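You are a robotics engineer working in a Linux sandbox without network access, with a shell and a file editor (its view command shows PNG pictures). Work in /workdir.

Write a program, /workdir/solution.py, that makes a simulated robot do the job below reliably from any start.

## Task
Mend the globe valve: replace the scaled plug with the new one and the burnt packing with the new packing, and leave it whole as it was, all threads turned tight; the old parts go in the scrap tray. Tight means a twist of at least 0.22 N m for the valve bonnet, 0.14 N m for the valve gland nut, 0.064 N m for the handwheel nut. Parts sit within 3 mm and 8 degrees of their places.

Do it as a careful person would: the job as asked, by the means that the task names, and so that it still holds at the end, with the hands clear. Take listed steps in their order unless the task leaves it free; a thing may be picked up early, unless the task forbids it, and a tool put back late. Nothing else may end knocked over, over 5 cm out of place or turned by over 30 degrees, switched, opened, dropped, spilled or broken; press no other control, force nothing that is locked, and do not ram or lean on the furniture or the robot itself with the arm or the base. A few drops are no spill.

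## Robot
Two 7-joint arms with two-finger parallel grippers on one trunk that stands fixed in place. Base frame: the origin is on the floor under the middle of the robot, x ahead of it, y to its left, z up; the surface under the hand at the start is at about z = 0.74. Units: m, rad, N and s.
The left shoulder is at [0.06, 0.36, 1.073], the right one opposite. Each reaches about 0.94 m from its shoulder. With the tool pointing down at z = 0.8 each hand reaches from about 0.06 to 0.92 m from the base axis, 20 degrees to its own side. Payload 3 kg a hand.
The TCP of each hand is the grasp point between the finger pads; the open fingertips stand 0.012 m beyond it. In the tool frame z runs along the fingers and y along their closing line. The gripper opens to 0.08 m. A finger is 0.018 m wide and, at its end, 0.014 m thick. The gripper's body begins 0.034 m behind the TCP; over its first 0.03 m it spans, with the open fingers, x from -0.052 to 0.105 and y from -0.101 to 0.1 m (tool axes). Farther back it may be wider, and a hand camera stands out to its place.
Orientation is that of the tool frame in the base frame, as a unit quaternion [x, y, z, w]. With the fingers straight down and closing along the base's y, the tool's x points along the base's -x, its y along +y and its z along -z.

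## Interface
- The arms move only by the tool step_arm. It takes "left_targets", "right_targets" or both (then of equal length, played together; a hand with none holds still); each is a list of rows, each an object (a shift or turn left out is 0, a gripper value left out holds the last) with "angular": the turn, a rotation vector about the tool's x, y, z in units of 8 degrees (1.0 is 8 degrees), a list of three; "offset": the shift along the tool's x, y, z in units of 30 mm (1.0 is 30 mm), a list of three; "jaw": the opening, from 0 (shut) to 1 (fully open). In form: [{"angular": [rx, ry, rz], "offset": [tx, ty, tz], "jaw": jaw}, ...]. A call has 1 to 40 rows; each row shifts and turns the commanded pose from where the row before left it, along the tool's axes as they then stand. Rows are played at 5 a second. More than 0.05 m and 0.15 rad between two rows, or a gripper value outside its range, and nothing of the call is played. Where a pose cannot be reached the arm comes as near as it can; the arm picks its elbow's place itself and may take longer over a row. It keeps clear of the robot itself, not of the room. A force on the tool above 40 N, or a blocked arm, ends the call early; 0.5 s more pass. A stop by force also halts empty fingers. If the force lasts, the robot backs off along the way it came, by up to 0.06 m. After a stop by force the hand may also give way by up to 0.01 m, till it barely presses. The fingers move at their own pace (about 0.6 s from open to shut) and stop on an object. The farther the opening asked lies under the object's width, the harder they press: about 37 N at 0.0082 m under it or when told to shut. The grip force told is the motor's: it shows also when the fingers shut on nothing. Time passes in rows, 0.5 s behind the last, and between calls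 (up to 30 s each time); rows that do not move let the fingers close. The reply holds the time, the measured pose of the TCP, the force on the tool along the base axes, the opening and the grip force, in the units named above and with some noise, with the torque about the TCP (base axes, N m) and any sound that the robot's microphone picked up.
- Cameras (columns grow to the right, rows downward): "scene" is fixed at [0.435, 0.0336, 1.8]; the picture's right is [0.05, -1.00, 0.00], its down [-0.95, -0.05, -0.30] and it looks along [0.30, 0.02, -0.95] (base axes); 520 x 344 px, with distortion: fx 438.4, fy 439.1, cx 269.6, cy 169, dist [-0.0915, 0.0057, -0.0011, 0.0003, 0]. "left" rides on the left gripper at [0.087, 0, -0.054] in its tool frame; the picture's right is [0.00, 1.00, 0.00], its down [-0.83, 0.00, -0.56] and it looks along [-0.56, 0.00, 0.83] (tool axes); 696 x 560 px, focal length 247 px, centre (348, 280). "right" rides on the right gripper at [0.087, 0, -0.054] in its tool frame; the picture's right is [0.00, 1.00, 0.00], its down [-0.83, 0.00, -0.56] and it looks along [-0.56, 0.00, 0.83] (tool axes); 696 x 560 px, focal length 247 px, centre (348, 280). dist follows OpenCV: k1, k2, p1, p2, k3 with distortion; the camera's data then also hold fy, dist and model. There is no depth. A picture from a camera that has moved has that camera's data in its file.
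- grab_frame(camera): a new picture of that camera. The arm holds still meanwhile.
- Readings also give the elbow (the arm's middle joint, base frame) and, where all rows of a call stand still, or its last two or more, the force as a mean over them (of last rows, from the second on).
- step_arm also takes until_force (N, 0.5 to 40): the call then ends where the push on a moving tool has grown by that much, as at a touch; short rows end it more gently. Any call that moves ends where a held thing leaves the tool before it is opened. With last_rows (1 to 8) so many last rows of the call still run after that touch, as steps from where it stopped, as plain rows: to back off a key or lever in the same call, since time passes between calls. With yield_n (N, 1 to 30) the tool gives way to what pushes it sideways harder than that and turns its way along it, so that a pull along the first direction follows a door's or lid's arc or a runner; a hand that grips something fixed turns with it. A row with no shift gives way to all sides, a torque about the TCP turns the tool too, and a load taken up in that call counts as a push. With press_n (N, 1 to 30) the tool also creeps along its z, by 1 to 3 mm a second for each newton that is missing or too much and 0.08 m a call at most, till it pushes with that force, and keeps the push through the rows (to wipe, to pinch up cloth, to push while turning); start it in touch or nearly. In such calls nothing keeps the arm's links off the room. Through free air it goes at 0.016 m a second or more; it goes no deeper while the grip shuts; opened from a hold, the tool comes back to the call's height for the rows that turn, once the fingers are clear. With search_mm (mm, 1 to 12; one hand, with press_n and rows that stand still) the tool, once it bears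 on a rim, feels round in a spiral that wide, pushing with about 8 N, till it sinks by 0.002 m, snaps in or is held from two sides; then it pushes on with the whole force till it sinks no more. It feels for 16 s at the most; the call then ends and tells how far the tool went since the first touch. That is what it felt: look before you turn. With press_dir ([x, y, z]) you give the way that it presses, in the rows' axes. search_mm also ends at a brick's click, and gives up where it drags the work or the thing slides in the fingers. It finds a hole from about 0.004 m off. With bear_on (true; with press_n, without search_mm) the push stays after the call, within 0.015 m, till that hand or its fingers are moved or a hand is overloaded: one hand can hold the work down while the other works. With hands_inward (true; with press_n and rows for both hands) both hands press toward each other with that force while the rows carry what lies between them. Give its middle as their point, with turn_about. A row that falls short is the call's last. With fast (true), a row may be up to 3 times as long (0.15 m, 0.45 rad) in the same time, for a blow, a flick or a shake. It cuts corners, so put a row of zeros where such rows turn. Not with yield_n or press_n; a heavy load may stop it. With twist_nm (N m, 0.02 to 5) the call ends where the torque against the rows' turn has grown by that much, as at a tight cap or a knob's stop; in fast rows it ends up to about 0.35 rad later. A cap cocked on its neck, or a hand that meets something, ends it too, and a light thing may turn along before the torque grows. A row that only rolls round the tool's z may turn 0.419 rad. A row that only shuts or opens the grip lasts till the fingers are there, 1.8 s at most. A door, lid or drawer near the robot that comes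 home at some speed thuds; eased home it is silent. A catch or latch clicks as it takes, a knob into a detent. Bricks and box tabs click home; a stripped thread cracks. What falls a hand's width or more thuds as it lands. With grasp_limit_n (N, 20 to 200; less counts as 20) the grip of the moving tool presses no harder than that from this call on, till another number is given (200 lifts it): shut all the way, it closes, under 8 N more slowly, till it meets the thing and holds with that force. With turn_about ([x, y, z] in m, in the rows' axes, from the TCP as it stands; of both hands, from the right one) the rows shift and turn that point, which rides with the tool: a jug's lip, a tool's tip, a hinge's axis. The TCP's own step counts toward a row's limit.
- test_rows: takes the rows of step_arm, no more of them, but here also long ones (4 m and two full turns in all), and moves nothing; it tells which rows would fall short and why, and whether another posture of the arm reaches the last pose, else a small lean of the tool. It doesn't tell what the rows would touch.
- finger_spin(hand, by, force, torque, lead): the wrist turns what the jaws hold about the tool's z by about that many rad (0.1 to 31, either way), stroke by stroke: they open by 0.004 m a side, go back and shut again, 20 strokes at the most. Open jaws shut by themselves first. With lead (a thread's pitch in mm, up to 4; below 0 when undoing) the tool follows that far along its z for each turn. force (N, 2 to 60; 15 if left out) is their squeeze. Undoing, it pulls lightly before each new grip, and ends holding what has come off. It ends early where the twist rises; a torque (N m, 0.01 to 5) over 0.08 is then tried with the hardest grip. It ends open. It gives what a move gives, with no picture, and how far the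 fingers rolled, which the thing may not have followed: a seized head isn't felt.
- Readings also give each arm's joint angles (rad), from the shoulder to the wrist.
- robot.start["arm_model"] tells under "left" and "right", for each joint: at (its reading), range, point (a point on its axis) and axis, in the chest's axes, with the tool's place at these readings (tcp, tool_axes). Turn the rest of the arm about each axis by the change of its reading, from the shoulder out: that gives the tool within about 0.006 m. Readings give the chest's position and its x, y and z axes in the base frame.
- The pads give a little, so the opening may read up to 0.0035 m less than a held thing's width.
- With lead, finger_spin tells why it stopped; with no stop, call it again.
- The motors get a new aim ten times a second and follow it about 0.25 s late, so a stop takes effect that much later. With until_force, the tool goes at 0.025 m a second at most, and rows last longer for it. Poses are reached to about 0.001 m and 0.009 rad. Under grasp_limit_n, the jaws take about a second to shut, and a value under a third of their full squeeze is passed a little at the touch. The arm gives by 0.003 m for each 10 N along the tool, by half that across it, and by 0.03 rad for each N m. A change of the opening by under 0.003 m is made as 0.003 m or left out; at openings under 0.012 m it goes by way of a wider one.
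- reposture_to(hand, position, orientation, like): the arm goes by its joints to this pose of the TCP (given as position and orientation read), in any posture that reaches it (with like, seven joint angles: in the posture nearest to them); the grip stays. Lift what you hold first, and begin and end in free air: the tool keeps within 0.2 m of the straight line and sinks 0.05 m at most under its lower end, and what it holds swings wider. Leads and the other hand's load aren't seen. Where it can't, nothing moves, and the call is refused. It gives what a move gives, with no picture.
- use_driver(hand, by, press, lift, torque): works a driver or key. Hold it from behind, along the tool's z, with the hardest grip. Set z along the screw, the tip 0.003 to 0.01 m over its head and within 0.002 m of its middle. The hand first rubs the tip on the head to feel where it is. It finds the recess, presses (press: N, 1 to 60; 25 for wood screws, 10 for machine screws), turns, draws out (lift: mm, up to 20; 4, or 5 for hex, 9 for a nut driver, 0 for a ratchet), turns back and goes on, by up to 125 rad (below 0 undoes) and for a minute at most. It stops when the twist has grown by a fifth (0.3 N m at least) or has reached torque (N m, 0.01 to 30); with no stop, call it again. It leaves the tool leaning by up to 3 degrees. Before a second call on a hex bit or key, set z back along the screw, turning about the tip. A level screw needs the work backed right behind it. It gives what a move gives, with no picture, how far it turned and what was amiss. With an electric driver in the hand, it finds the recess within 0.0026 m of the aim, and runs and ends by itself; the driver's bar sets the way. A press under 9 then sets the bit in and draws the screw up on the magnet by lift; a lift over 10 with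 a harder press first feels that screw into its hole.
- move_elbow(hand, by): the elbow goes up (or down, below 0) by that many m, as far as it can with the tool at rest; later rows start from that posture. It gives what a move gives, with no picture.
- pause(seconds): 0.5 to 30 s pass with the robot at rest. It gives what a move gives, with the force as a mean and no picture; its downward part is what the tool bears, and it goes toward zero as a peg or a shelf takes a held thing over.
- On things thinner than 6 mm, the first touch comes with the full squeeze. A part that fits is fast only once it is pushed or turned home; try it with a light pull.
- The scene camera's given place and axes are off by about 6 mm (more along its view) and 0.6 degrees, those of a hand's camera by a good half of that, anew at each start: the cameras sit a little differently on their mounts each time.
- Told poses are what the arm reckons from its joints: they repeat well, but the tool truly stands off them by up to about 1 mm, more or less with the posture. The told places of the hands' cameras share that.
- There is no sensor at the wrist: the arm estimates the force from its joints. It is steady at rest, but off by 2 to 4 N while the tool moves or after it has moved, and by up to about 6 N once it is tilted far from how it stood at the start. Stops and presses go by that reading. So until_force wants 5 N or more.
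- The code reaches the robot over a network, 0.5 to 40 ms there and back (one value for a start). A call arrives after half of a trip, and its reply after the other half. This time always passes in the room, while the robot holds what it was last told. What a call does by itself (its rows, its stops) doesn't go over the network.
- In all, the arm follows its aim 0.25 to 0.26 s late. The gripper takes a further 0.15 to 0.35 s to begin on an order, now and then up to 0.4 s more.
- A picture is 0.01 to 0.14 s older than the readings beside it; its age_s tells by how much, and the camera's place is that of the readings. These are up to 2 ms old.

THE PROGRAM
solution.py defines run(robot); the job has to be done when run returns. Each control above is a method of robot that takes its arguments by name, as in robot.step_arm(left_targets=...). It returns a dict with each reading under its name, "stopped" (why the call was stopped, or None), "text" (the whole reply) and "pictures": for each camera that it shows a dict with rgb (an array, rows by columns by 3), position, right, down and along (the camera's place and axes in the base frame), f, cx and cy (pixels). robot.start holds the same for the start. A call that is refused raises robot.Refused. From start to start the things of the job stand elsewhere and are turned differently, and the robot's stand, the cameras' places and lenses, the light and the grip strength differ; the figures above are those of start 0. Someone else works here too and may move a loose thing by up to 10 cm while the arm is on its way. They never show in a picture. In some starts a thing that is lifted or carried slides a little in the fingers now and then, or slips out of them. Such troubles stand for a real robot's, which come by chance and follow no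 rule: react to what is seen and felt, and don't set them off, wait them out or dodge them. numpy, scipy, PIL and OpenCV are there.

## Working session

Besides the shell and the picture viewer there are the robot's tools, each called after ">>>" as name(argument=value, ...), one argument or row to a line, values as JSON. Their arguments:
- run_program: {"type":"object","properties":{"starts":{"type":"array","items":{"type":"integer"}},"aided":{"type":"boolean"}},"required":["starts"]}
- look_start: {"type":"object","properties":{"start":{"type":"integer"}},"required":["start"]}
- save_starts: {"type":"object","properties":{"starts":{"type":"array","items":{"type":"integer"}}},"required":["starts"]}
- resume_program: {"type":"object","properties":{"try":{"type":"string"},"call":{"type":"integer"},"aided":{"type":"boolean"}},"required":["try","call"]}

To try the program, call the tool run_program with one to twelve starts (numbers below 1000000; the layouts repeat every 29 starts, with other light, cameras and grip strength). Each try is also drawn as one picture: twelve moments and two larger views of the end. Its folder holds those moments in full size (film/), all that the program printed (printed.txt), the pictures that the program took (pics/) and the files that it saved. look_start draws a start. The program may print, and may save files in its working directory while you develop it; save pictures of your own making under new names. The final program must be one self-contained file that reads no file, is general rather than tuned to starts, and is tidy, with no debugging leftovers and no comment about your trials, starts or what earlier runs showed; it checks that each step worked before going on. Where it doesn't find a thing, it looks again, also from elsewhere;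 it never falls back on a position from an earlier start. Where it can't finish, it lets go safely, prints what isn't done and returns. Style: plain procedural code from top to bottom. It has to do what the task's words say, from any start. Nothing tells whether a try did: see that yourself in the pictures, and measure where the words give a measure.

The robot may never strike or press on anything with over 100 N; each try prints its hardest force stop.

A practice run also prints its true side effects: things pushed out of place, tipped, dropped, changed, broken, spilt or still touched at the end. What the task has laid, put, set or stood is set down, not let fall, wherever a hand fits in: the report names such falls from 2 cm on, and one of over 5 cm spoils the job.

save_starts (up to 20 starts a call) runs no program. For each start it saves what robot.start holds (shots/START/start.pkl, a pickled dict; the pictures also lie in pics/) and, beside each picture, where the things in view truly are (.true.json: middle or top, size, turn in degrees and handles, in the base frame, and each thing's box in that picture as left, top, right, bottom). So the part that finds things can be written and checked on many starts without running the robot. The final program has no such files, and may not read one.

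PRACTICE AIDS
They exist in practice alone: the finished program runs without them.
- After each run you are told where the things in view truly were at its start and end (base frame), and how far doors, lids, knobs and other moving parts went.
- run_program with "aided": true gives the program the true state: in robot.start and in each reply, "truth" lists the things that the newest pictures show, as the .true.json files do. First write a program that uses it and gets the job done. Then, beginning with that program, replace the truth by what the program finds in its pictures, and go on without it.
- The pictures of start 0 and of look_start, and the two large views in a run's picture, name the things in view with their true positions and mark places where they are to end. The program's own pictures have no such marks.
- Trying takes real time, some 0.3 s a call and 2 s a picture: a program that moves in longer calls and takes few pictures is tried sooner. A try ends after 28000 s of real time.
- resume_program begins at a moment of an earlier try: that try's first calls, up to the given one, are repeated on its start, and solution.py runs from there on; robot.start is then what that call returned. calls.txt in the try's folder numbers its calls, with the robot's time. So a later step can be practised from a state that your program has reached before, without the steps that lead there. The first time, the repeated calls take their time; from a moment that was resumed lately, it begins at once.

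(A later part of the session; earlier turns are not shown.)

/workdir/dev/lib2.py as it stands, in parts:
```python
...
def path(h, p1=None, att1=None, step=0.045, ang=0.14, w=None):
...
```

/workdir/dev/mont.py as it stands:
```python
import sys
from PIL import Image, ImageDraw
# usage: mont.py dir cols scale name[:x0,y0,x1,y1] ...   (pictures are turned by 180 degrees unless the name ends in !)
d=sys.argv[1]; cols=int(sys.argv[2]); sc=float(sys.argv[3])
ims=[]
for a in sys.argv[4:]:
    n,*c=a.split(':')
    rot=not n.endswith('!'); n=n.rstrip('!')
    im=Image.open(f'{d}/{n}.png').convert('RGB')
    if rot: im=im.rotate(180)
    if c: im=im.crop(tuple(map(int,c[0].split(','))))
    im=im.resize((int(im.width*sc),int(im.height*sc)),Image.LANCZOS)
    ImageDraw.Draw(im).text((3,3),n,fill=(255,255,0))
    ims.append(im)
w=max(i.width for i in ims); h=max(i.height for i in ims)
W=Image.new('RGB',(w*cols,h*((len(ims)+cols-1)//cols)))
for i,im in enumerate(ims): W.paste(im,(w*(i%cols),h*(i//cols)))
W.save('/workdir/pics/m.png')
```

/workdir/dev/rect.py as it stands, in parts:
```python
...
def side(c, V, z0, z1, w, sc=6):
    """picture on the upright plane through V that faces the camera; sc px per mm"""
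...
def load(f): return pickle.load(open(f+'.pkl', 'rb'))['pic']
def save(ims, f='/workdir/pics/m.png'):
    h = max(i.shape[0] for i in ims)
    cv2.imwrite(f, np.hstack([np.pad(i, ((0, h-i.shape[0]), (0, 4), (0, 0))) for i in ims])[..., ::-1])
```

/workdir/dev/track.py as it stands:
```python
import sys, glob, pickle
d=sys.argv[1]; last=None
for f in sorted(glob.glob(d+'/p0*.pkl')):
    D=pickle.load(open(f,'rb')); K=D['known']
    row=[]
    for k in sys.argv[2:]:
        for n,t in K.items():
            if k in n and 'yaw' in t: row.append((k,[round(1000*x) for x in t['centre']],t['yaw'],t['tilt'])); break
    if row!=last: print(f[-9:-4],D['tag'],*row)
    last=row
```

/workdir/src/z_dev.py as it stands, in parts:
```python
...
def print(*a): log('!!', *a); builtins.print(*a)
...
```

```bash
cd /workdir; grep -n -A32 "=== step 8" runs/031_start0/log.txt | cut -c1-240; grep -n -B8 -A3 "< Setback unscrew " runs/031_start23/log.txt | head -24 | cut -c1-260
```

```text
276:=== step 8 lift out the bonnet and the spindle call=243 t=404
277-> lift_off right spindle t=404
278-  #244 [406] r step n=3  p=[ 0.7166 -0.2097  0.9699] yaw=13 t=0 d=[ 0.  -0.2 -0.1] F=[-0.7, -0.9, 0.3] Mz=0.05 w=0.0345 q7=0.052
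279-  #245 [407] r step n=5  p=[0.7364 0.0309 0.9691] yaw=30 t=0 d=[ 0.4  1.1 -0.9] F=[-0.2, -0.5, -0.9] Mz=0.12 w=0.0275 q7=0.073
280-  #246 [408] r step n=1  p=[0.7366 0.03   0.9464] yaw=30 t=0 d=[0.6 0.2 0.9] F=[-0.4, -0.3, -0.5] Mz=-0.1 w=0.0275 q7=0.077
281-  #247 pic right valve
282-  #248 [409] r step n=1  p=[0.7357 0.0319 0.9009] yaw=30 t=0 d=[ 0.3 -0.2 -0.1] F=[-0.8, 0.3, 0.2] Mz=-0.18 w=0.0275 q7=0.086
283-  #249 [410] r step n=3 {'until_force': 8} p=[0.7357 0.0318 0.8883] yaw=30 t=0 d=[ 0.3 -0.3 -0.7] F=[-1.5, 0.7, 1.8] Mz=0.05 w=0.0275 q7=0.086
284-  #250 [411] r step n=1  p=[0.7357 0.0318 0.8883] yaw=30 t=0 d=[ 0.3 -0.3 -0.7] F=[-1.3, 0.3, 1.4] Mz=0.05 w=0.01 q7=0.086
285- > draw_off right t=411
286-   #251 [414] r step n=9 {'until_force': 14} p=[0.7361 0.0315 0.9266] yaw=30 t=0 d=[ 0.7 -0.6 -7.4] F=[-0.1, 2.1, -2.8] Mz=-0.01 w=0.0036 q7=0.08
287-        | stopped in row 9 (right hand): touch
288-  < Setback draw_off the spindle slipped out of the fingers
289- < Setback lift_off the spindle slipped out of the fingers
290-!! Setback while trying to lift out the bonnet and the spindle: the spindle slipped out of the fingers
291-> make_safe t=414
292-  #252 [415] r step n=1  p=[0.7362 0.0315 0.9268] yaw=30 t=0 d=[0.1 0.  0.2] F=[-0.2, 1.5, -1.5] Mz=-0.01 w=0.0196 q7=0.08
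293-  #253 [416] r step n=1  p=[0.7357 0.0318 0.9704] yaw=30 t=0 d=[-0.4  0.3  0.4] F=[0.9, 1.1, -1.6] Mz=0.05 w=0.0196 q7=0.075
294-> search spindle t=416
295-> release_wheel t=416
296-=== step 9 scrap the scaled plug call=253 t=416
297-> lift_off right old plug t=416
298-  #254 [417] r step n=1  p=[0.7348 0.0319 0.97  ] yaw=30 t=0 d=[-0.6 -0.2  0. ] F=[1.3, 0.7, -1.2] Mz=0.05 w=0.0296 q7=0.068
299-  #255 [418] r step n=2  p=[0.7361 0.0332 0.881 ] yaw=30 t=0 d=[ 0.7  1.1 13. ] F=[-0.9, -0.4, 2.2] Mz=0.17 w=0.0296 q7=0.075
300-       | stopped in row 2 (right hand): the force on the tool passed its limit at 40 N (the readings are from after the stop); the commanded pose is now the measured one
301- < Setback lift_off the right arm did not get through: stopped in row 2 (right hand): the force on the tool passed its limit at 40 N (the readings are from after the stop); the commanded pose is now the measured one
302-!! Setback while trying to scrap the scaled plug: the right arm did not get through: stopped in row 2 (right hand): the force on the tool passed its limit at 40 N (the readings are from after the stop); the commanded pose is now the mea
303-> make_safe t=418
304-  #256 [419] r step n=2  p=[0.7356 0.0327 0.9702] yaw=30 t=0 d=[-0.5 -0.5  0.2] F=[-1.5, 1.7, -0.6] Mz=0.0 w=0.0296 q7=0.065
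305-> lift_off right old plug t=419
306-  #257 [420] r step n=1  p=[0.7359 0.0323 0.9699] yaw=30 t=0 d=[ 0.5  0.2 -0.1] F=[-1.8, 2.4, 0.4] Mz=-0.11 w=0.0296 q7=0.063
307-  #258 [420] r step n=2  p=[0.7373 0.0336 0.8806] yaw=30 t=0 d=[ 1.9  1.5 12.6] F=[-0.4, 0.2, 19.1] Mz=-0.02 w=0.0296 q7=0.073
308-  #259 pic right valve
186-  #159 [245] r step n=8  p=[0.6486 0.0507 0.9698] yaw=152 t=38 d=[ 0.4  0.3 -0.2] F=[0.2, -0.5, -0.1] Mz=-0.18 w=0.0459 q7=-2.372
187-  #160 [246] r step n=2  p=[0.6487 0.0503 0.8613] yaw=152 t=38 d=[ 0.5 -0.1 -0.7] F=[-0.5, -1.2, 0.2] Mz=0.01 w=0.0459 q7=-2.314
188-  #161 [246] r step n=1  p=[0.673  0.0371 0.852 ] yaw=152 t=38 d=[ 0.1 -0.2  0. ] F=[0.3, -0.3, 1.0] Mz=-0.05 w=0.0459 q7=-2.313
189-  #162 [248] r step n=3 {'until_force': 8} p=[0.6832 0.0315 0.852 ] yaw=152 t=38 d=[-0.3 -0.1  0. ] F=[-1.0, 0.1, 1.5] Mz=0.02 w=0.0459 q7=-2.323
190- > unscrew right bonnet -0.48970899491088393 0.7320214814851467 t=248
191-   #163 [249] r step n=1  p=[0.6831 0.0308 0.8517] yaw=152 t=38 d=[-0.4 -0.8 -0.3] F=[-2.0, -2.3, 0.8] Mz=-0.03 w=0.0279 q7=-2.323
192-   #164 [251] r step n=10  p=[0.6832 0.0287 0.8512] yaw=222 t=38 d=[-0.8  0.5 -1.1] F=[-2.4, -3.2, -5.3] Mz=-0.13 w=0.0279 q7=-3.644
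193-        | right hand out of reach, approached as far as the arm can: row 8 (row 8: joint 3, 7 at its end (1 is at the shoulder); short by 0.002 m and 0.07 rad)
194:  < Setback unscrew the right arm did not get through: out of reach
195- < Setback unscrew_bonnet the right arm did not get through: out of reach
196-!! Setback while trying to undo the bonnet: the right arm did not get through: out of reach
197-> make_safe t=251
--
209-  #175 [261] r step n=8  p=[0.6474 0.0497 0.9706] yaw=152 t=38 d=[0.3 0.6 0.6] F=[-0.8, 0.7, -1.0] Mz=-0.02 w=0.0468 q7=-2.056
210-  #176 [262] r step n=2  p=[0.6476 0.0498 0.8628] yaw=152 t=38 d=[0.5 0.7 0.8] F=[0.1, -0.1, 0.3] Mz=-0.07 w=0.0468 q7=-1.988
211-  #177 [263] r step n=1  p=[0.6718 0.0368 0.853 ] yaw=152 t=38 d=[0.  0.9 1. ] F=[-1.2, 0.9, -0.3] Mz=-0.03 w=0.0468 q7=-2.005
212-  #178 [264] r step n=3 {'until_force': 8} p=[0.6828 0.0311 0.8528] yaw=152 t=38 d=[0.4 0.9 0.8] F=[-0.9, 0.6, 1.9] Mz=0.01 w=0.0468 q7=-2.018
213- > unscrew right bonnet -0.4905001846378573 0.7312302917581733 t=264
214-   #179 [266] r step n=1  p=[0.6828 0.0308 0.8527] yaw=152 t=38 d=[0.4 0.6 0.7] F=[-1.3, -0.3, 1.8] Mz=0.03 w=0.0285 q7=-2.018
215-   #180 [268] r step n=10  p=[0.6825 0.0284 0.8525] yaw=222 t=38 d=[-0.3  1.6  0.2] F=[-1.7, -1.2, 0.3] Mz=0.1 w=0.0285 q7=-2.564
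216-        | right hand out of reach, approached as far as the arm can: row 8 (row 8: joint 3 at its end (1 is at the shoulder); short by 0.0 m and 0.122 rad)
217:  < Setback unscrew the right arm did not get through: out of reach
218- < Setback unscrew_bonnet the right arm did not get through: out of reach
219-!! Setback while trying to undo the bonnet: the right arm did not get through: out of reach
```

```bash
cd /workdir; cat dev/kin.py | head -60; python - <<'E'
import pickle,glob,numpy as np
np.set_printoptions(precision=2,suppress=True,linewidth=200)
s=pickle.load(open('shots/0/start.pkl','rb'))
print(np.array(s['arm_model']['right']['range']).T); print(np.array(s['arm_model']['left']['range']).T)
for r in ['030_start1','031_start23','031_start5']:
  print(r)
  for f in sorted(glob.glob(f'runs/{r}/p*.pkl'))[:34]:
    d=pickle.load(open(f,'rb')); h=d['hand']
    if h=='right': print(f[-9:-4], d['tag'][:12].ljust(12), np.array(d['state'][h+'_position']), np.array(d['state'][h+'_joint angles']), np.array(d['state'][h+'_elbow']))
E
```

```text
def rodr(a, t):
    K = np.array([[0, -a[2], a[1]], [a[2], 0, -a[0]], [-a[1], a[0], 0]])
    return np.eye(3) + np.sin(t)*K + (1-np.cos(t))*K@K
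def fk(M, q):
    R = np.eye(3); t = np.array([0, 0, 1.073]); P = []; A = []
    for i in range(7):
        a = np.array(M['axis'][i]); a = a/np.linalg.norm(a); p = np.array(M['point'][i])
        P.append(R@p+t); A.append(R@a)
        Q = rodr(a, q[i]-M['at'][i])
        t = t + R@(p-Q@p); R = R@Q
    return R@np.array(M['tcp'])+t, R@np.array(M['tool_axes']).T, np.array(P), np.array(A)
def ik(M, p, R, q0, n=80, margin=0.05):
    lo, hi = np.array(M['range']).T
    q = np.clip(np.array(q0, float), lo+margin, hi-margin)
    for _ in range(n):
        pp, RR, P, A = fk(M, q)
        e = np.r_[p-pp, 0.3*Rot.from_matrix(R@RR.T).as_rotvec()]
        if np.linalg.norm(e) < 2e-4: return q
        J = np.vstack([np.cross(A, pp-P).T, 0.3*A.T])
        dq = J.T@np.linalg.solve(J@J.T+1e-4*np.eye(6), e)
        bad = ((q+dq > hi-margin) | (q+dq < lo+margin))
        if bad.any():
            J[:, bad] *= 0.05
            dq = J.T@np.linalg.solve(J@J.T+1e-4*np.eye(6), e); dq[bad] *= 0.05
        q = np.clip(q+dq*min(1, 0.5/np.abs(dq).max()), lo+margin, hi-margin)
    return None
[[-2.86 -1.73 -2.86  0.1  -2.86 -0.58 -3.65]
 [ 2.86  1.73  2.86  3.04  2.86  3.12  2.08]]
[[-2.86 -1.73 -2.86  0.1  -2.86 -0.58 -3.65]
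 [ 2.86  1.73  2.86  3.04  2.86  3.12  2.08]]
030_start1
p0004 survey       [ 0.52 -0.22  1.04] [ 0.13 -0.16  0.17  2.34  0.03  0.97  0.27] [ 0.09 -0.34  1.4 ]
p0016 survey       [ 0.43 -0.22  0.99] [ 0.15 -0.34  0.21  2.65  0.09  0.83  0.29] [ 0.03 -0.35  1.4 ]
p0018 survey       [ 0.61 -0.22  0.99] [ 0.08  0.14  0.17  2.11 -0.03  0.9   0.27] [ 0.18 -0.34  1.37]
p0029 valve        [ 0.64 -0.02  0.95] [ 0.24  0.51  0.34  1.7  -0.2   0.96  1.64] [ 0.27 -0.28  1.31]
p0060 loose nut    [ 0.51 -0.04  0.81] [ 0.06  0.54  0.52  2.2  -0.54  0.53  0.38] [ 0.28 -0.31  1.31]
p0069 valve        [ 0.64 -0.02  0.95] [ 0.01  0.58  0.61  1.7  -0.39  0.99  0.24] [ 0.29 -0.31  1.3 ]
p0081 loose wheel  [ 0.5  -0.11  0.8 ] [-0.08  0.47  0.53  2.33 -0.54  0.46  0.13] [ 0.27 -0.34  1.32]
p0085 valve        [ 0.64 -0.02  0.95] [ 0.12  0.54  0.48  1.71 -0.29  0.96  1.69] [ 0.28 -0.29  1.31]
p0109 loose gland  [0.51 0.02 0.82] [ 0.04  0.64  0.67  2.04 -0.63  0.68  0.68] [ 0.3  -0.3   1.29]
p0113 valve        [ 0.64 -0.02  0.95] [-0.1   0.64  0.77  1.69 -0.5   1.03  0.3 ] [ 0.3  -0.33  1.29]
p0125 loose follow [ 0.44 -0.02  0.8 ] [-0.04  0.52  0.69  2.33 -0.71  0.51  0.5 ] [ 0.27 -0.32  1.31]
p0129 valve        [ 0.64 -0.02  0.95] [-0.13  0.65  0.8   1.69 -0.53  1.03  0.31] [ 0.3  -0.33  1.29]
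p0174 valve        [ 0.64 -0.02  0.95] [ 0.17  0.53  0.42  1.71 -0.25  0.96  0.14] [ 0.28 -0.29  1.31]
p0186 loose old pa [ 0.65 -0.29  0.81] [-0.09  0.56  0.2   2.04 -0.21  0.56  0.14] [ 0.3  -0.36  1.3 ]
p0190 valve        [ 0.63 -0.02  0.95] [ 0.19  0.52  0.39  1.72 -0.23  0.95  0.14] [ 0.27 -0.29  1.31]
p0202 loose spindl [0.47 0.09 0.85] [ 0.39  0.55  0.46  1.97 -0.37  0.7   0.24] [ 0.26 -0.24  1.3 ]
p0206 valve        [ 0.63 -0.02  0.87] [ 0.23  0.64  0.34  1.74 -0.27  0.82  0.16] [ 0.3  -0.28  1.28]
p0218 loose old pl [ 0.67 -0.26  0.84] [-0.04  0.55  0.21  1.95 -0.17  0.67  0.11] [ 0.29 -0.35  1.3 ]
p0223 loose new pl [0.57 0.22 0.85] [ 0.63  1.05  0.37  1.06 -0.36  1.09  0.14] [ 0.3  -0.15  1.16]
p0231 valve        [ 0.63 -0.02  0.89] [ 0.21  0.61  0.36  1.74 -0.28  0.84  0.17] [ 0.29 -0.28  1.29]
p0239 loose spindl [0.48 0.09 0.86] [ 0.41  0.55  0.44  1.96 -0.35  0.71  0.23] [ 0.26 -0.24  1.3 ]
p0247 valve        [ 0.63 -0.02  0.94] [ 0.2   0.52  0.39  1.72 -0.23  0.95  0.14] [ 0.27 -0.29  1.31]
p0276 loose follow [ 0.44 -0.02  0.8 ] [ 0.33  0.41  0.36  2.36 -0.36  0.41  0.26] [ 0.24 -0.27  1.33]
p0285 valve        [ 0.63 -0.02  0.95] [ 0.22  0.51  0.36  1.71 -0.21  0.96  0.13] [ 0.27 -0.28  1.31]
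p0293 loose gland  [0.51 0.02 0.82] [ 0.38  0.53  0.33  2.06 -0.3   0.59  0.46] [ 0.26 -0.25  1.31]
p0301 valve        [ 0.63 -0.02  0.97] [-0.13  0.62  0.8   1.67 -0.49  1.07 -2.79] [ 0.3  -0.33  1.3 ]
p0329 valve        [ 0.63 -0.02  0.95] [ 0.45  0.49  0.1   1.72 -0.06  0.94  0.57] [ 0.26 -0.26  1.31]
031_start23
p0004 survey       [ 0.52 -0.22  1.04] [ 0.14 -0.16  0.15  2.33  0.03  0.97  0.27] [ 0.09 -0.34  1.4 ]
p0019 calib        [0.69 0.03 0.97] [ 0.39  0.72  0.24  1.31 -0.17  1.14  1.2 ] [ 0.3  -0.24  1.26]
p0021 calib        [0.69 0.03 1.02] [ 0.21  0.72  0.53  1.22 -0.36  1.29 -0.62] [ 0.31 -0.27  1.26]
p0024 calib        [0.69 0.03 0.96] [ 0.03  0.87  0.8   1.29 -0.62  1.23 -2.4 ] [ 0.34 -0.29  1.23]
p0036 survey       [ 0.48 -0.17  0.99] [-0.82 -0.38  1.23  2.43  0.46  0.91  0.08] [ 0.05 -0.24  1.38]
p0038 survey       [ 0.66 -0.17  0.99] [-1.9  -0.58  2.06  1.83  0.58  1.09 -0.06] [ 0.2  -0.19  1.32]
p0049 valve        [0.68 0.03 0.95] [-1.93 -1.02  2.08  1.29  0.87  1.32  1.13] [ 0.23 -0.11  1.2 ]
p0082 loose nut    [0.56 0.01 0.8 ] [-1.45 -1.29  1.89  1.85  1.38  1.2  -0.71] [ 0.1  -0.04  1.13]
p0091 valve        [0.69 0.03 0.95] [-1.85 -1.23  1.8   1.25  1.18  1.47 -0.46] [ 0.22 -0.09  1.16]
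p0103 loose wheel  [ 0.56 -0.06  0.8 ] [-1.46 -1.24  1.89  2.    1.38  1.15 -1.02] [ 0.1  -0.05  1.15]
p0107 valve        [0.69 0.03 0.95] [-1.84 -1.32  1.69  1.25  1.3   1.55  1.03] [ 0.22 -0.08  1.14]
p0133 loose gland  [0.55 0.08 0.82] [-1.44 -1.37  1.82  1.68  1.4   1.29 -0.39] [ 0.1  -0.04  1.12]
p0137 valve        [0.68 0.03 0.95] [-1.84 -1.27  1.75  1.26  1.23  1.5  -0.48] [ 0.22 -0.09  1.15]
p0149 loose follow [ 0.48 -0.    0.8 ] [-1.22 -1.3   1.84  2.08  1.46  1.21 -0.8 ] [ 0.03 -0.04  1.14]
p0153 valve        [0.68 0.03 0.95] [-1.84 -1.26  1.76  1.26  1.22  1.49 -0.47] [ 0.22 -0.09  1.15]
p0169 valve        [0.69 0.03 0.95] [-1.92 -1.05  2.05  1.27  0.92  1.32 -0.4 ] [ 0.23 -0.11  1.2 ]
p0185 valve        [0.68 0.03 0.95] [-1.99 -0.95  2.22  1.3   0.74  1.25 -0.34] [ 0.24 -0.13  1.22]
p0201 valve        [0.68 0.03 0.95] [-1.97 -0.96  2.2   1.3   0.76  1.25 -0.35] [ 0.23 -0.12  1.22]
p0216 end          [ 0.56 -0.05  1.01] [-1.42 -0.6   1.82  1.94  0.65  1.12  0.13] [ 0.11 -0.15  1.32]
031_start5
p0004 survey       [ 0.52 -0.22  1.04] [ 0.16 -0.16  0.13  2.34  0.02  0.96  0.28] [ 0.09 -0.34  1.4 ]
p0019 calib        [0.64 0.03 0.96] [ 0.37  0.57  0.28  1.56 -0.17  1.04  1.21] [ 0.27 -0.25  1.3 ]
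p0021 calib        [0.64 0.03 1.02] [ 0.15  0.56  0.58  1.49 -0.32  1.19 -0.61] [ 0.28 -0.28  1.3 ]
p0024 calib        [0.63 0.03 0.96] [-0.06  0.74  0.85  1.53 -0.59  1.14 -2.36] [ 0.32 -0.31  1.27]
p0036 survey       [ 0.43 -0.17  0.99] [-0.7  -0.63  1.15  2.55  0.68  1.   -0.04] [-0.01 -0.2   1.35]
p0038 survey       [ 0.61 -0.17  0.99] [-1.63 -0.53  1.85  2.03  0.6   1.04 -0.07] [ 0.15 -0.19  1.33]
p0049 valve        [0.63 0.03 0.95] [-1.71 -0.99  1.96  1.52  0.94  1.28  1.04] [ 0.18 -0.09  1.22]
p0082 loose nut    [0.51 0.   0.8 ] [-1.33 -1.18  1.92  2.    1.33  1.11 -0.75] [ 0.06 -0.05  1.17]
p0091 valve        [0.64 0.03 0.95] [-1.67 -1.14  1.81  1.5   1.12  1.39 -0.53] [ 0.17 -0.07  1.19]
p0103 loose wheel  [ 0.51 -0.06  0.8 ] [-1.34 -1.13  1.92  2.15  1.35  1.06 -0.8 ] [ 0.07 -0.05  1.18]
p0107 valve        [0.64 0.03 0.95] [-1.65 -1.25  1.7   1.5   1.24  1.47  0.96] [ 0.17 -0.06  1.16]
p0133 loose gland  [0.5  0.08 0.82] [-1.31 -1.26  1.87  1.84  1.34  1.21 -0.43] [ 0.06 -0.04  1.15]
p0137 valve        [0.63 0.03 0.95] [-1.66 -1.17  1.77  1.5   1.15  1.41 -0.54] [ 0.17 -0.07  1.18]
p0149 loose follow [ 0.43 -0.    0.8 ] [-1.1  -1.17  1.88  2.21  1.41  1.1  -0.83] [-0.01 -0.06  1.17]
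p0153 valve        [0.63 0.03 0.94] [-1.66 -1.16  1.79  1.5   1.13  1.4  -0.54] [ 0.17 -0.07  1.18]
```

```bash
cd /workdir; python dev/track.py runs/031_start0 'valve body' bonnet spindle | tail -8; grep -n -B12 -A6 "=== step 7" runs/031_start0/log.txt | cut -c1-200;  grep -A12 "=== step 8" runs/030_start3/log.txt | cut -c1-200; cat runs/031_start0/printed.txt | head -3 | cut -c1-300; sed -n 250,253p runs/031_start0/calls.txt | cut -c1-400
```

```text
p0014 calib ('valve body', [735, 30, 781], -90.0, 0) ('bonnet', [735, 30, 836], -90.0, 0) ('spindle', [735, 30, 870], -90.0, 0)
p0049 valve ('valve body', [735, 30, 781], -90.0, 0) ('bonnet', [735, 30, 836], -90.0, 0) ('spindle', [735, 30, 870], -90.0, 1)
p0080 loose nut ('valve body', [735, 30, 781], -90.0, 0) ('bonnet', [735, 30, 836], -90.0, 0) ('spindle', [734, 30, 870], -90.0, 1)
p0089 valve ('valve body', [735, 30, 781], -90.0, 0) ('bonnet', [735, 30, 836], -90.0, 0) ('spindle', [735, 30, 870], -90.0, 0)
p0101 loose wheel ('valve body', [735, 30, 781], -90.0, 0) ('bonnet', [735, 30, 836], -90.0, 0) ('spindle', [735, 31, 870], -90.0, 0)
p0231 valve ('valve body', [736, 31, 781], -90.0, 0) ('bonnet', [736, 31, 842], -69.0, 0) ('spindle', [736, 31, 870], -97.0, 0)
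p0259 valve ('valve body', [736, 31, 781], -90.0, 0) ('bonnet', [736, 31, 842], -67.0, 0) ('spindle', [737, 32, 870], -90.0, 2)
p0269 end ('valve body', [736, 31, 781], -90.0, 0) ('bonnet', [736, 31, 842], -68.0, 0) ('spindle', [736, 31, 870], -90.0, 0)
244-   #217 [370] r step n=1  p=[0.734  0.0288 0.8589] yaw=220 t=38 d=[0.1 0.5 0.9] F=[1.0, 3.9, 1.3] Mz=-0.04 w=0.0277 q7=-2.602
245-   #218 [373] r step n=9  p=[0.7349 0.0328 0.8588] yaw=120 t=38 d=[ 0.2 -0.   0.8] F=[-0.6, -1.0, 1.8] Mz=0.09 w=0.0282 q7=-1.194
246-   #219 [374] r step n=7  p=[0.7333 0.0294 0.8594] yaw=220 t=38 d=[-0.6  1.1  1.4] F=[3.7, -2.2, 1.3] Mz=0.21 w=0.0279 q7=-2.611
247-   #220 [375] r step n=2  p=[0.7347 0.028  0.8612] yaw=220 t=38 d=[ 0.8 -0.3 -1.3] F=[1.0, 0.0, -4.6] Mz=0.2 w=0.0277 q7=-2.62
248-   #221 [376] r step n=1  p=[0.7345 0.0289 0.8597] yaw=220 t=38 d=[0.6 0.6 1.7] F=[2.2, -0.8, 1.0] Mz=0.2 w=0.0277 q7=-2.609
249-   #222 [379] r step n=9  p=[0.7346 0.0328 0.8574] yaw=120 t=38 d=[-0.1 -0.  -0.6] F=[0.6, 0.5, -1.2] Mz=0.07 w=0.0286 q7=-1.192
250-   #223 [381] r step n=7  p=[0.7337 0.0296 0.8577] yaw=220 t=38 d=[-0.2  1.3 -0.3] F=[2.0, 2.4, -1.4] Mz=-0.04 w=0.0286 q7=-2.59
251-   #224 [382] r step n=2  p=[0.7341 0.0282 0.8617] yaw=220 t=38 d=[ 0.2 -0.1 -0.8] F=[1.2, 2.2, -4.5] Mz=-0.07 w=0.0286 q7=-2.595
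252-  #225 [384] r step n=4 {'until_force': 6} p=[0.7344 0.0283 0.8583] yaw=220 t=38 d=[0.5 0.  3.8] F=[0.3, 1.1, -1.3] Mz=-0.04 w=0.0286 q7=-2.59
253-       | stopped in row 4 (right hand): touch
254-  #226 [385] r step n=1  p=[0.7344 0.0283 0.8583] yaw=220 t=38 d=[0.5 0.  0. ] F=[0.2, 1.2, -1.3] Mz=-0.05 w=0.0466 q7=-2.59
255-  #227 [386] r step n=1  p=[0.7036 0.0026 0.8683] yaw=220 t=38 d=[0.4 0.  0. ] F=[1.4, 0.0, -1.1] Mz=0.21 w=0.0466 q7=-2.471
256:=== step 7 scrap the burnt packing call=227 t=386
257-> lift_off right old packing t=386
258-  #228 [387] r step n=2  p=[0.7035 0.0025 0.9702] yaw=220 t=38 d=[ 0.3 -0.1  0.2] F=[1.3, -1.4, -2.3] Mz=0.26 w=0.0466 q7=-2.691
259-  #229 [390] r step n=12  p=[0.7361 0.0303 0.9705] yaw=30 t=0 d=[-0.1  0.1  0.5] F=[-2.1, -0.7, -1.1] Mz=-0.04 w=0.0345 q7=0.075
260-  #230 [390] r step n=1  p=[0.7362 0.0298 0.946 ] yaw=30 t=0 d=[ 0.  -0.4  0.5] F=[-1.6, 0.0, 0.3] Mz=-0.1 w=0.0345 q7=0.075
261-  #231 pic right valve
262-  #232 [391] r step n=1  p=[0.7364 0.0306 0.8978] yaw=30 t=0 d=[0.4 0.8 2.3] F=[-1.3, -1.4, 0.4] Mz=-0.02 w=0.0345 q7=0.079
=== step 8 lift out the bonnet and the spindle call=216 t=370
> lift_off left spindle t=370
  #217 [371] r step n=3  p=[ 0.7575 -0.1818  0.9707] yaw=14 t=0 d=[0.  1.2 0.7] F=[1.3, -0.8, 1.1] Mz=-0.05 w=0.0348 q7=-0.34
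  #218 [372] r step n=1  p=[ 0.7577 -0.1823  1.029 ] yaw=14 t=0 d=[ 0.2  0.7 -1. ] F=[0.1, -0.8, 0.2] Mz=0.04 w=0.0348 q7=-0.318
  #219 [374] r step n=7  p=[ 0.4207 -0.3993  1.1029] yaw=0 t=0 d=[ 0.5  0.7 -0.1] F=[0.4, 0.5, 1.0] Mz=0.07 w=0.0348 q7=-0.543
  #220 [376] l step n=8  p=[0.7328 0.0803 0.969 ] yaw=-23 t=0 d=[-0.2 -0.7 -1. ] F=[-1.1, 0.2, 0.0] Mz=-0.04 w=0.0275 q7=-0.358
  #221 [377] l step n=1  p=[0.7324 0.0799 0.9449] yaw=-23 t=0 d=[-0.6 -1.1 -0.6] F=[-1.3, 0.2, 2.1] Mz=-0.01 w=0.0275 q7=-0.368
  #222 pic left valve
  #223 [378] l step n=1  p=[0.733  0.0803 0.9006] yaw=-23 t=0 d=[ 0.  -0.7 -0.4] F=[-1.1, -0.7, 0.4] Mz=0.0 w=0.0275 q7=-0.394
  #224 [379] l step n=3 {'until_force': 8} p=[0.7332 0.0805 0.8888] yaw=-23 t=0 d=[ 0.2 -0.5 -0.2] F=[-0.5, 0.4, 0.8] Mz=-0.06 w=0.0275 q7=-0.396
  #225 [380] l step n=1  p=[0.7333 0.0806 0.8887] yaw=-23 t=0 d=[ 0.3 -0.4 -0.3] F=[-0.2, 0.9, 0.6] Mz=-0.07 w=0.0099 q7=-0.396
 > draw_off left t=380
   #226 [383] l step n=10 {'until_force': 14} p=[0.7329 0.0808 0.9338] yaw=-23 t=0 d=[-0.1 -0.2 -0.2] F=[-0.8, 0.8, -2.6] Mz=-0.01 w=0.0099 q7=-0.375
Setback while trying to lift out the bonnet and the spindle: the spindle slipped out of the fingers
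Setback while trying to scrap the scaled plug: the right arm did not get through: stopped in row 2 (right hand): the force on the tool passed its limit at 40 N (the readings are from after the stop); the commanded pose is now the measured one
Setback while trying to scrap the scaled plug: the right arm did not get through: stopped in row 1 (right hand): the force on the tool passed its limit at 48 N (the readings are from after the stop); the commanded pose is now the measured one
250 411.2 s step_arm
251 413.9 s step_arm
252 415.0 s step_arm
253 415.7 s step_arm
```

View /workdir/runs/031_start0/film.png

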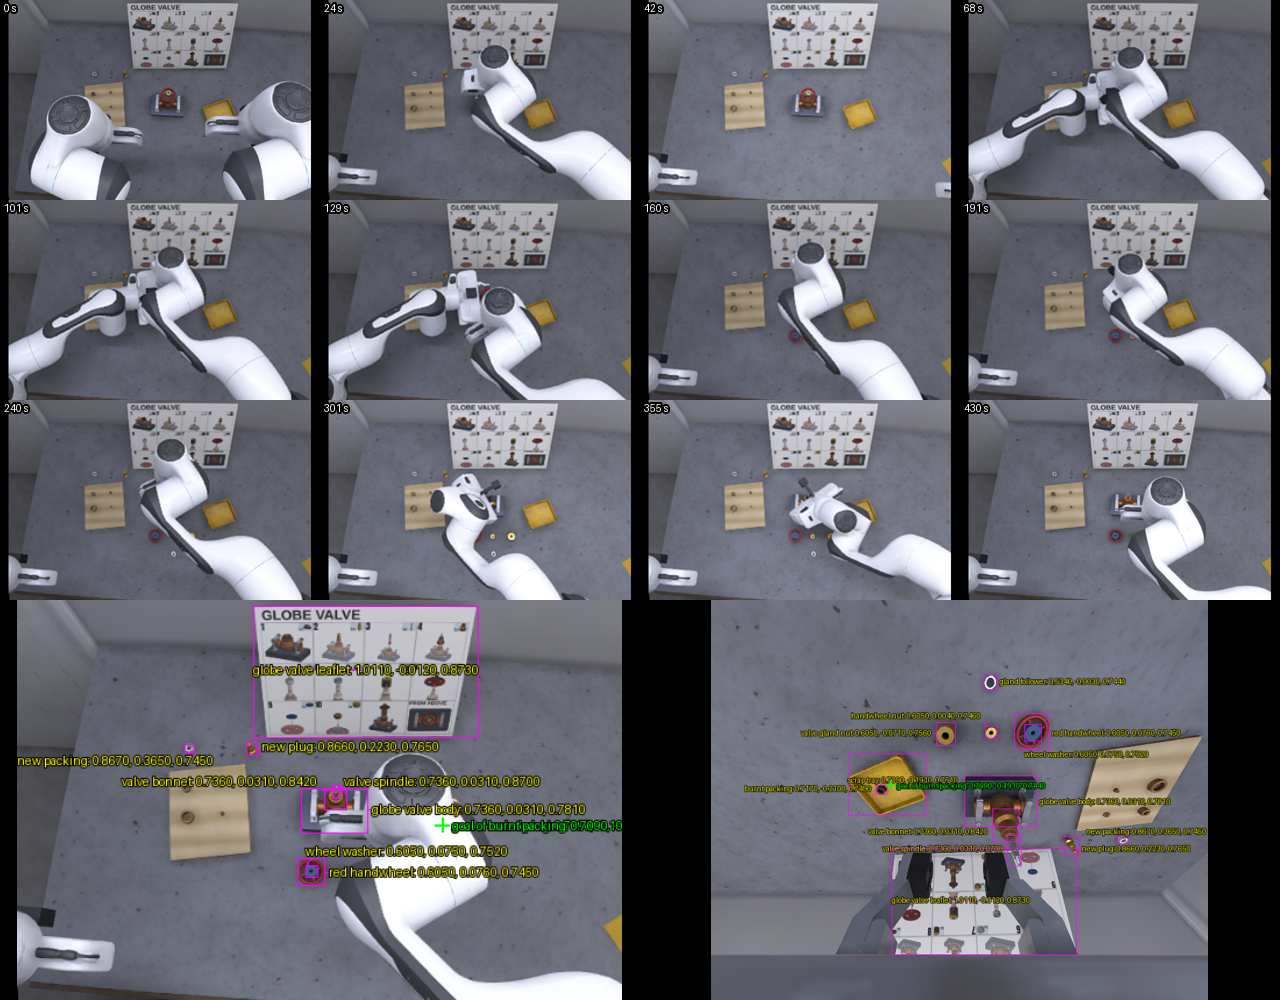

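```bash
cd /workdir; cat > solution.py <<'E'
import numpy as np
def run(robot):
    def show(tag, r):
        extra = [l[:110] for l in r['text'].split('\n') if not l.startswith(('time', 'left_', 'right_', 'chest', 'left joints', 'right joints', 'stops so far'))]
        print(tag, r['time'], r['right_position'][2], r['right_contact_force'][2], r['right_opening'], extra or '')
    for k in range(8):
        r = robot.step_arm(right_targets=[{'offset': [0, 0, -0.005 / 0.03]}], until_force=14); show(k, r)
        if k in (3, 7):
            g = robot.grab_frame(camera='right')
            print([(t['name'][6:], t['centre']) for t in g['truth'] if t['name'] in ('valve spindle', 'valve bonnet', 'globe valve body')])
    def q(r): return np.round(r['right_joint angles'], 2).tolist(), r['right_elbow'], r['right_position'], r['time']
    print(q(r))
    r = robot.step_arm(right_targets=[{'offset': [0, 0, -1]}] * 2)
    r = robot.move_elbow(hand='right', by=0.3); print(q(r)); show('elb', r)
    r = robot.reposture_to(hand='right', position=r['right_position'], orientation=r['right_orientation'], like=[0.6, 0.7, 0, 1.5, 0, 1, 0.1]); print(q(r)); show('rep', r)
    r = robot.move_elbow(hand='right', by=0.3); print(q(r)); show('elb', r)
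E
```

```text
(no output)
```

>>> resume_program(
  try="031_start0",
  call=250,
  aided=true,
)

```text
start 0: the program ran to its end; ended at 424 s after 14 calls; force stops 0; side effects: globe spindle is still touched; picture: runs/032_start0/film.png
truly, at the start (base frame, m): new plug middle [0.866, 0.223, 0.765], turned -129.0 degrees; new packing middle [0.867, 0.365, 0.745], turned -106.0 degrees; red handwheel middle [0.735, 0.03, 0.9], turned -90.0 degrees; wheel washer middle [0.735, 0.03, 0.907], turned -90.0 degrees; valve bonnet middle [0.735, 0.03, 0.836], turned -90.0 degrees; valve gland nut middle [0.735, 0.03, 0.868], turned -90.0 degrees; handwheel nut middle [0.735, 0.03, 0.916], turned -90.0 degrees; globe scrap top [0.709, -0.191, 0.744], turned -68.0 degrees; valve spares board middle [0.723, 0.303, 0.75], turned -81.0 degrees; globe valve body middle [0.735, 0.03, 0.781], turned -90.0 degrees; scrap tray middle [0.709, -0.191, 0.751], turned -68.0 degrees
truly, at the end (base frame, m): new plug middle [0.866, 0.223, 0.765], turned -129.0 degrees; new packing middle [0.867, 0.365, 0.745], turned -106.0 degrees; valve spindle middle [0.736, 0.032, 0.948], turned -100.0 degrees; gland follower middle [0.534, -0.003, 0.744], turned -113.0 degrees; red handwheel middle [0.605, 0.076, 0.745], turned -156.0 degrees; wheel washer middle [0.605, 0.075, 0.752], turned -168.0 degrees; valve bonnet middle [0.737, 0.032, 0.913], turned -68.0 degrees; valve gland nut middle [0.605, -0.071, 0.756], turned -56.0 degrees; handwheel nut middle [0.605, 0.004, 0.746], turned -126.0 degrees; scaled plug middle [0.736, 0.031, 0.813], turned -90.0 degrees; burnt packing middle [0.717, -0.21, 0.749], turned -107.0 degrees; globe scrap top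 [0.709, -0.191, 0.744], turned -68.0 degrees; globe valve body middle [0.736, 0.031, 0.781], turned -90.0 degrees; globe valve leaflet middle [1.011, -0.012, 0.873], turned -87.0 degrees; scrap tray middle [0.709, -0.191, 0.751], turned -68.0 degrees; valve spares board middle [0.723, 0.303, 0.75], turned -81.0 degrees
0 411.9 0.8935 -2.2 0.01 
1 412.7 0.8974 -4.4 0.01 
2 413.4 0.9026 -4.6 0.01 
3 414.8 0.9101 0.9 0.0082 
[('spindle', [0.735, 0.031, 0.87]), ('bonnet', [0.736, 0.031, 0.842]), ('valve body', [0.736, 0.031, 0.781])]
4 415.6 0.9126 -2.4 0.0082 
5 417.0 0.9178 -3.1 0.0082 
6 418.5 0.9222 -2.3 0.0082 
7 419.2 0.9261 -3.6 0.0082 
[('spindle', [0.735, 0.031, 0.886]), ('bonnet', [0.736, 0.031, 0.85]), ('valve body', [0.736, 0.031, 0.781])]
([0.4, 0.96, 0.23, 0.97, -0.2, 1.23, 0.08], [0.3341, -0.2241, 1.188], [0.7358, 0.0314, 0.9261], 419.2)
([0.41, 0.93, 0.23, 0.87, -0.19, 1.36, 0.07], [0.3291, -0.222, 1.197], [0.7362, 0.032, 0.9886], 421.6)
elb 421.6 0.9886 -4.2 0.0082 ['right hand out of reach, approached as far as the arm can: row 1']
([0.52, 0.92, 0.01, 0.86, -0.01, 1.36, 0.0], [0.321, -0.2091, 1.198], [0.7364, 0.0322, 0.9883], 422.8)
rep 422.8 0.9883 -1.0 0.0082 
([0.52, 0.92, 0.01, 0.86, -0.01, 1.36, 0.01], [0.321, -0.2091, 1.198], [0.7366, 0.032, 0.9881], 423.6)
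elb 423.6 0.9881 -1.1 0.0082 ['right hand out of reach, approached as far as the arm can: row 1']
```

```bash
cd /workdir; ls runs/ | tr '\n' ' '; python - <<'E'
import pickle,glob
for r in ['031_start0']:
  for f in sorted(glob.glob(f'runs/{r}/p*.pkl')):
    d=pickle.load(open(f,'rb')); print(f[-9:-4], d['hand'][0], d['tag'], end=' | ')
E
python dev/mont.py runs/030_start1 5 2.4 p0060:280,150,420,300 p0081:280,150,420,300 p0109:280,150,420,300 p0125:280,150,420,300 p0186:280,150,420,300 p0202:280,150,420,300 p0218:280,150,420,300 p0223:280,150,420,300 p0257:280,150,420,300 p0293:280,150,420,300 p0301:280,70,420,220 p0374:280,90,420,240 p0346:280,90,420,240 p0329:280,180,420,330 p0355:280,200,420,350
```

```text
003_start1 004_start1 005_start1 006_start1 007_start1 008_start1 009_start1 010_start1 011_start1 012_start1 013_start1 014_start1 015_start1 016_start1 017_start1 018_start1 018_start2 018_start3 018_start4 019_start1 020_start1 021_start1 022_start1 023_start1 024_start1 025_start1 026_start1 027_start31 027_start33 027_start34 027_start35 027_start36 027_start38 027_start42 027_start44 028_start1 029_start1 029_start18 029_start2 029_start3 030_start1 030_start3 031_start0 031_start14 031_start18 031_start23 031_start5 031_start9 032_start0 p0002 l survey | p0004 r survey | p0009 l calib | p0011 l calib | p0014 l calib | p0019 r calib | p0021 r calib | p0024 r calib | p0028 l survey | p0030 l survey | p0032 l survey | p0036 r survey | p0038 r survey | p0043 l valve | p0049 r valve | p0080 r loose nut | p0089 r valve | p0101 r loose wheel | p0105 r valve | p0131 r loose gland | p0135 r valve | p0147 r loose follower | p0151 r valve | p0231 r valve | p0243 r loose old packing | p0247 r valve | p0259 r valve | p0269 r end | 
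```

View /workdir/pics/m.png

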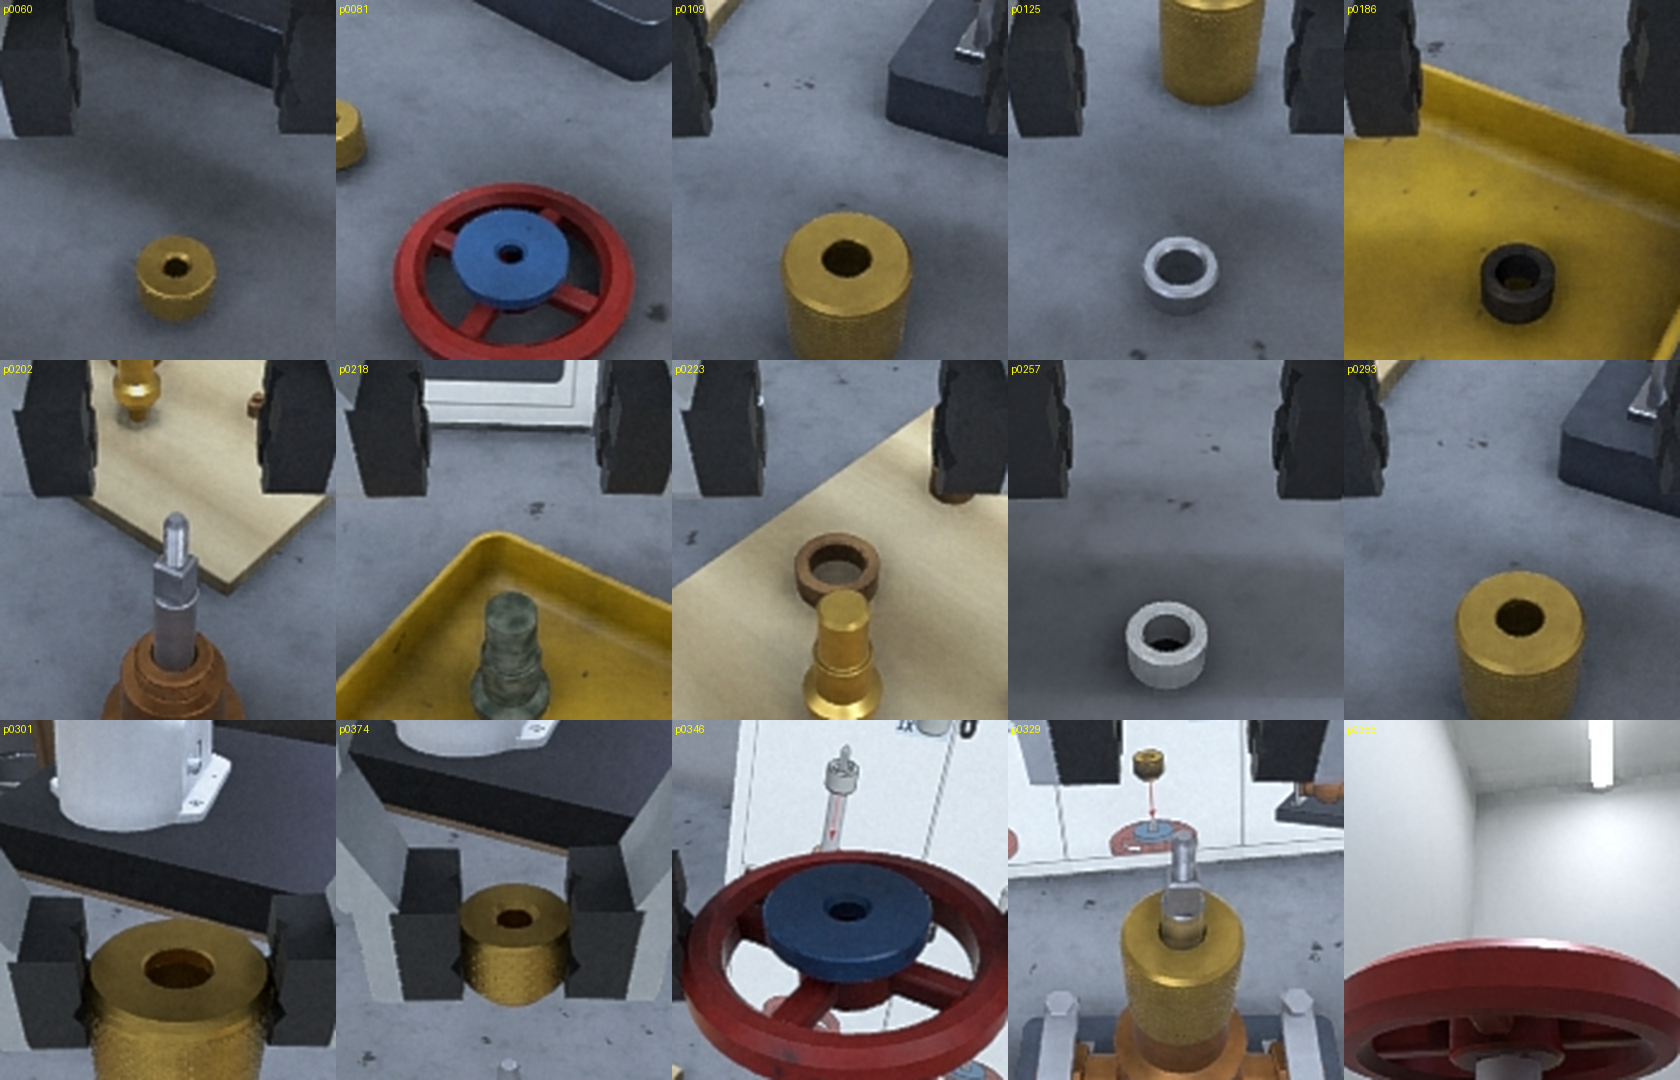

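```bash
cd /workdir; cat > dev/vl.py <<'E'
import pickle, glob, cv2, numpy as np
def load(f):
    d = pickle.load(open(f + '.pkl', 'rb')); d['pic']['rgb'] = cv2.imread(f + '.png')[..., ::-1].copy(); d['file'] = f
    return d
def pics(run): return [f[:-4] for f in sorted(glob.glob(f'/workdir/runs/{run}/p*.pkl'))]
def meta(f): return pickle.load(open(f + '.pkl', 'rb'))
E
python - <<'E'
import sys; sys.path.insert(0,'dev')
import rect, vl, numpy as np
R='runs/030_start1/'
ims=[]
for n,z0,z1 in (('p0231',0.77,0.90),('p0247',0.80,0.93),('p0190',0.79,0.92),('p0023',0.80,0.93)):
    d=vl.load(R+n); V=d['known']['globe valve body']['centre'] if 'globe valve body' in d['known'] else [0.635,-0.02]
    ims.append(rect.side(d['pic'],V,z0,z1,0.03,7))
rect.save(ims)
E
```

```text
(no output)
```

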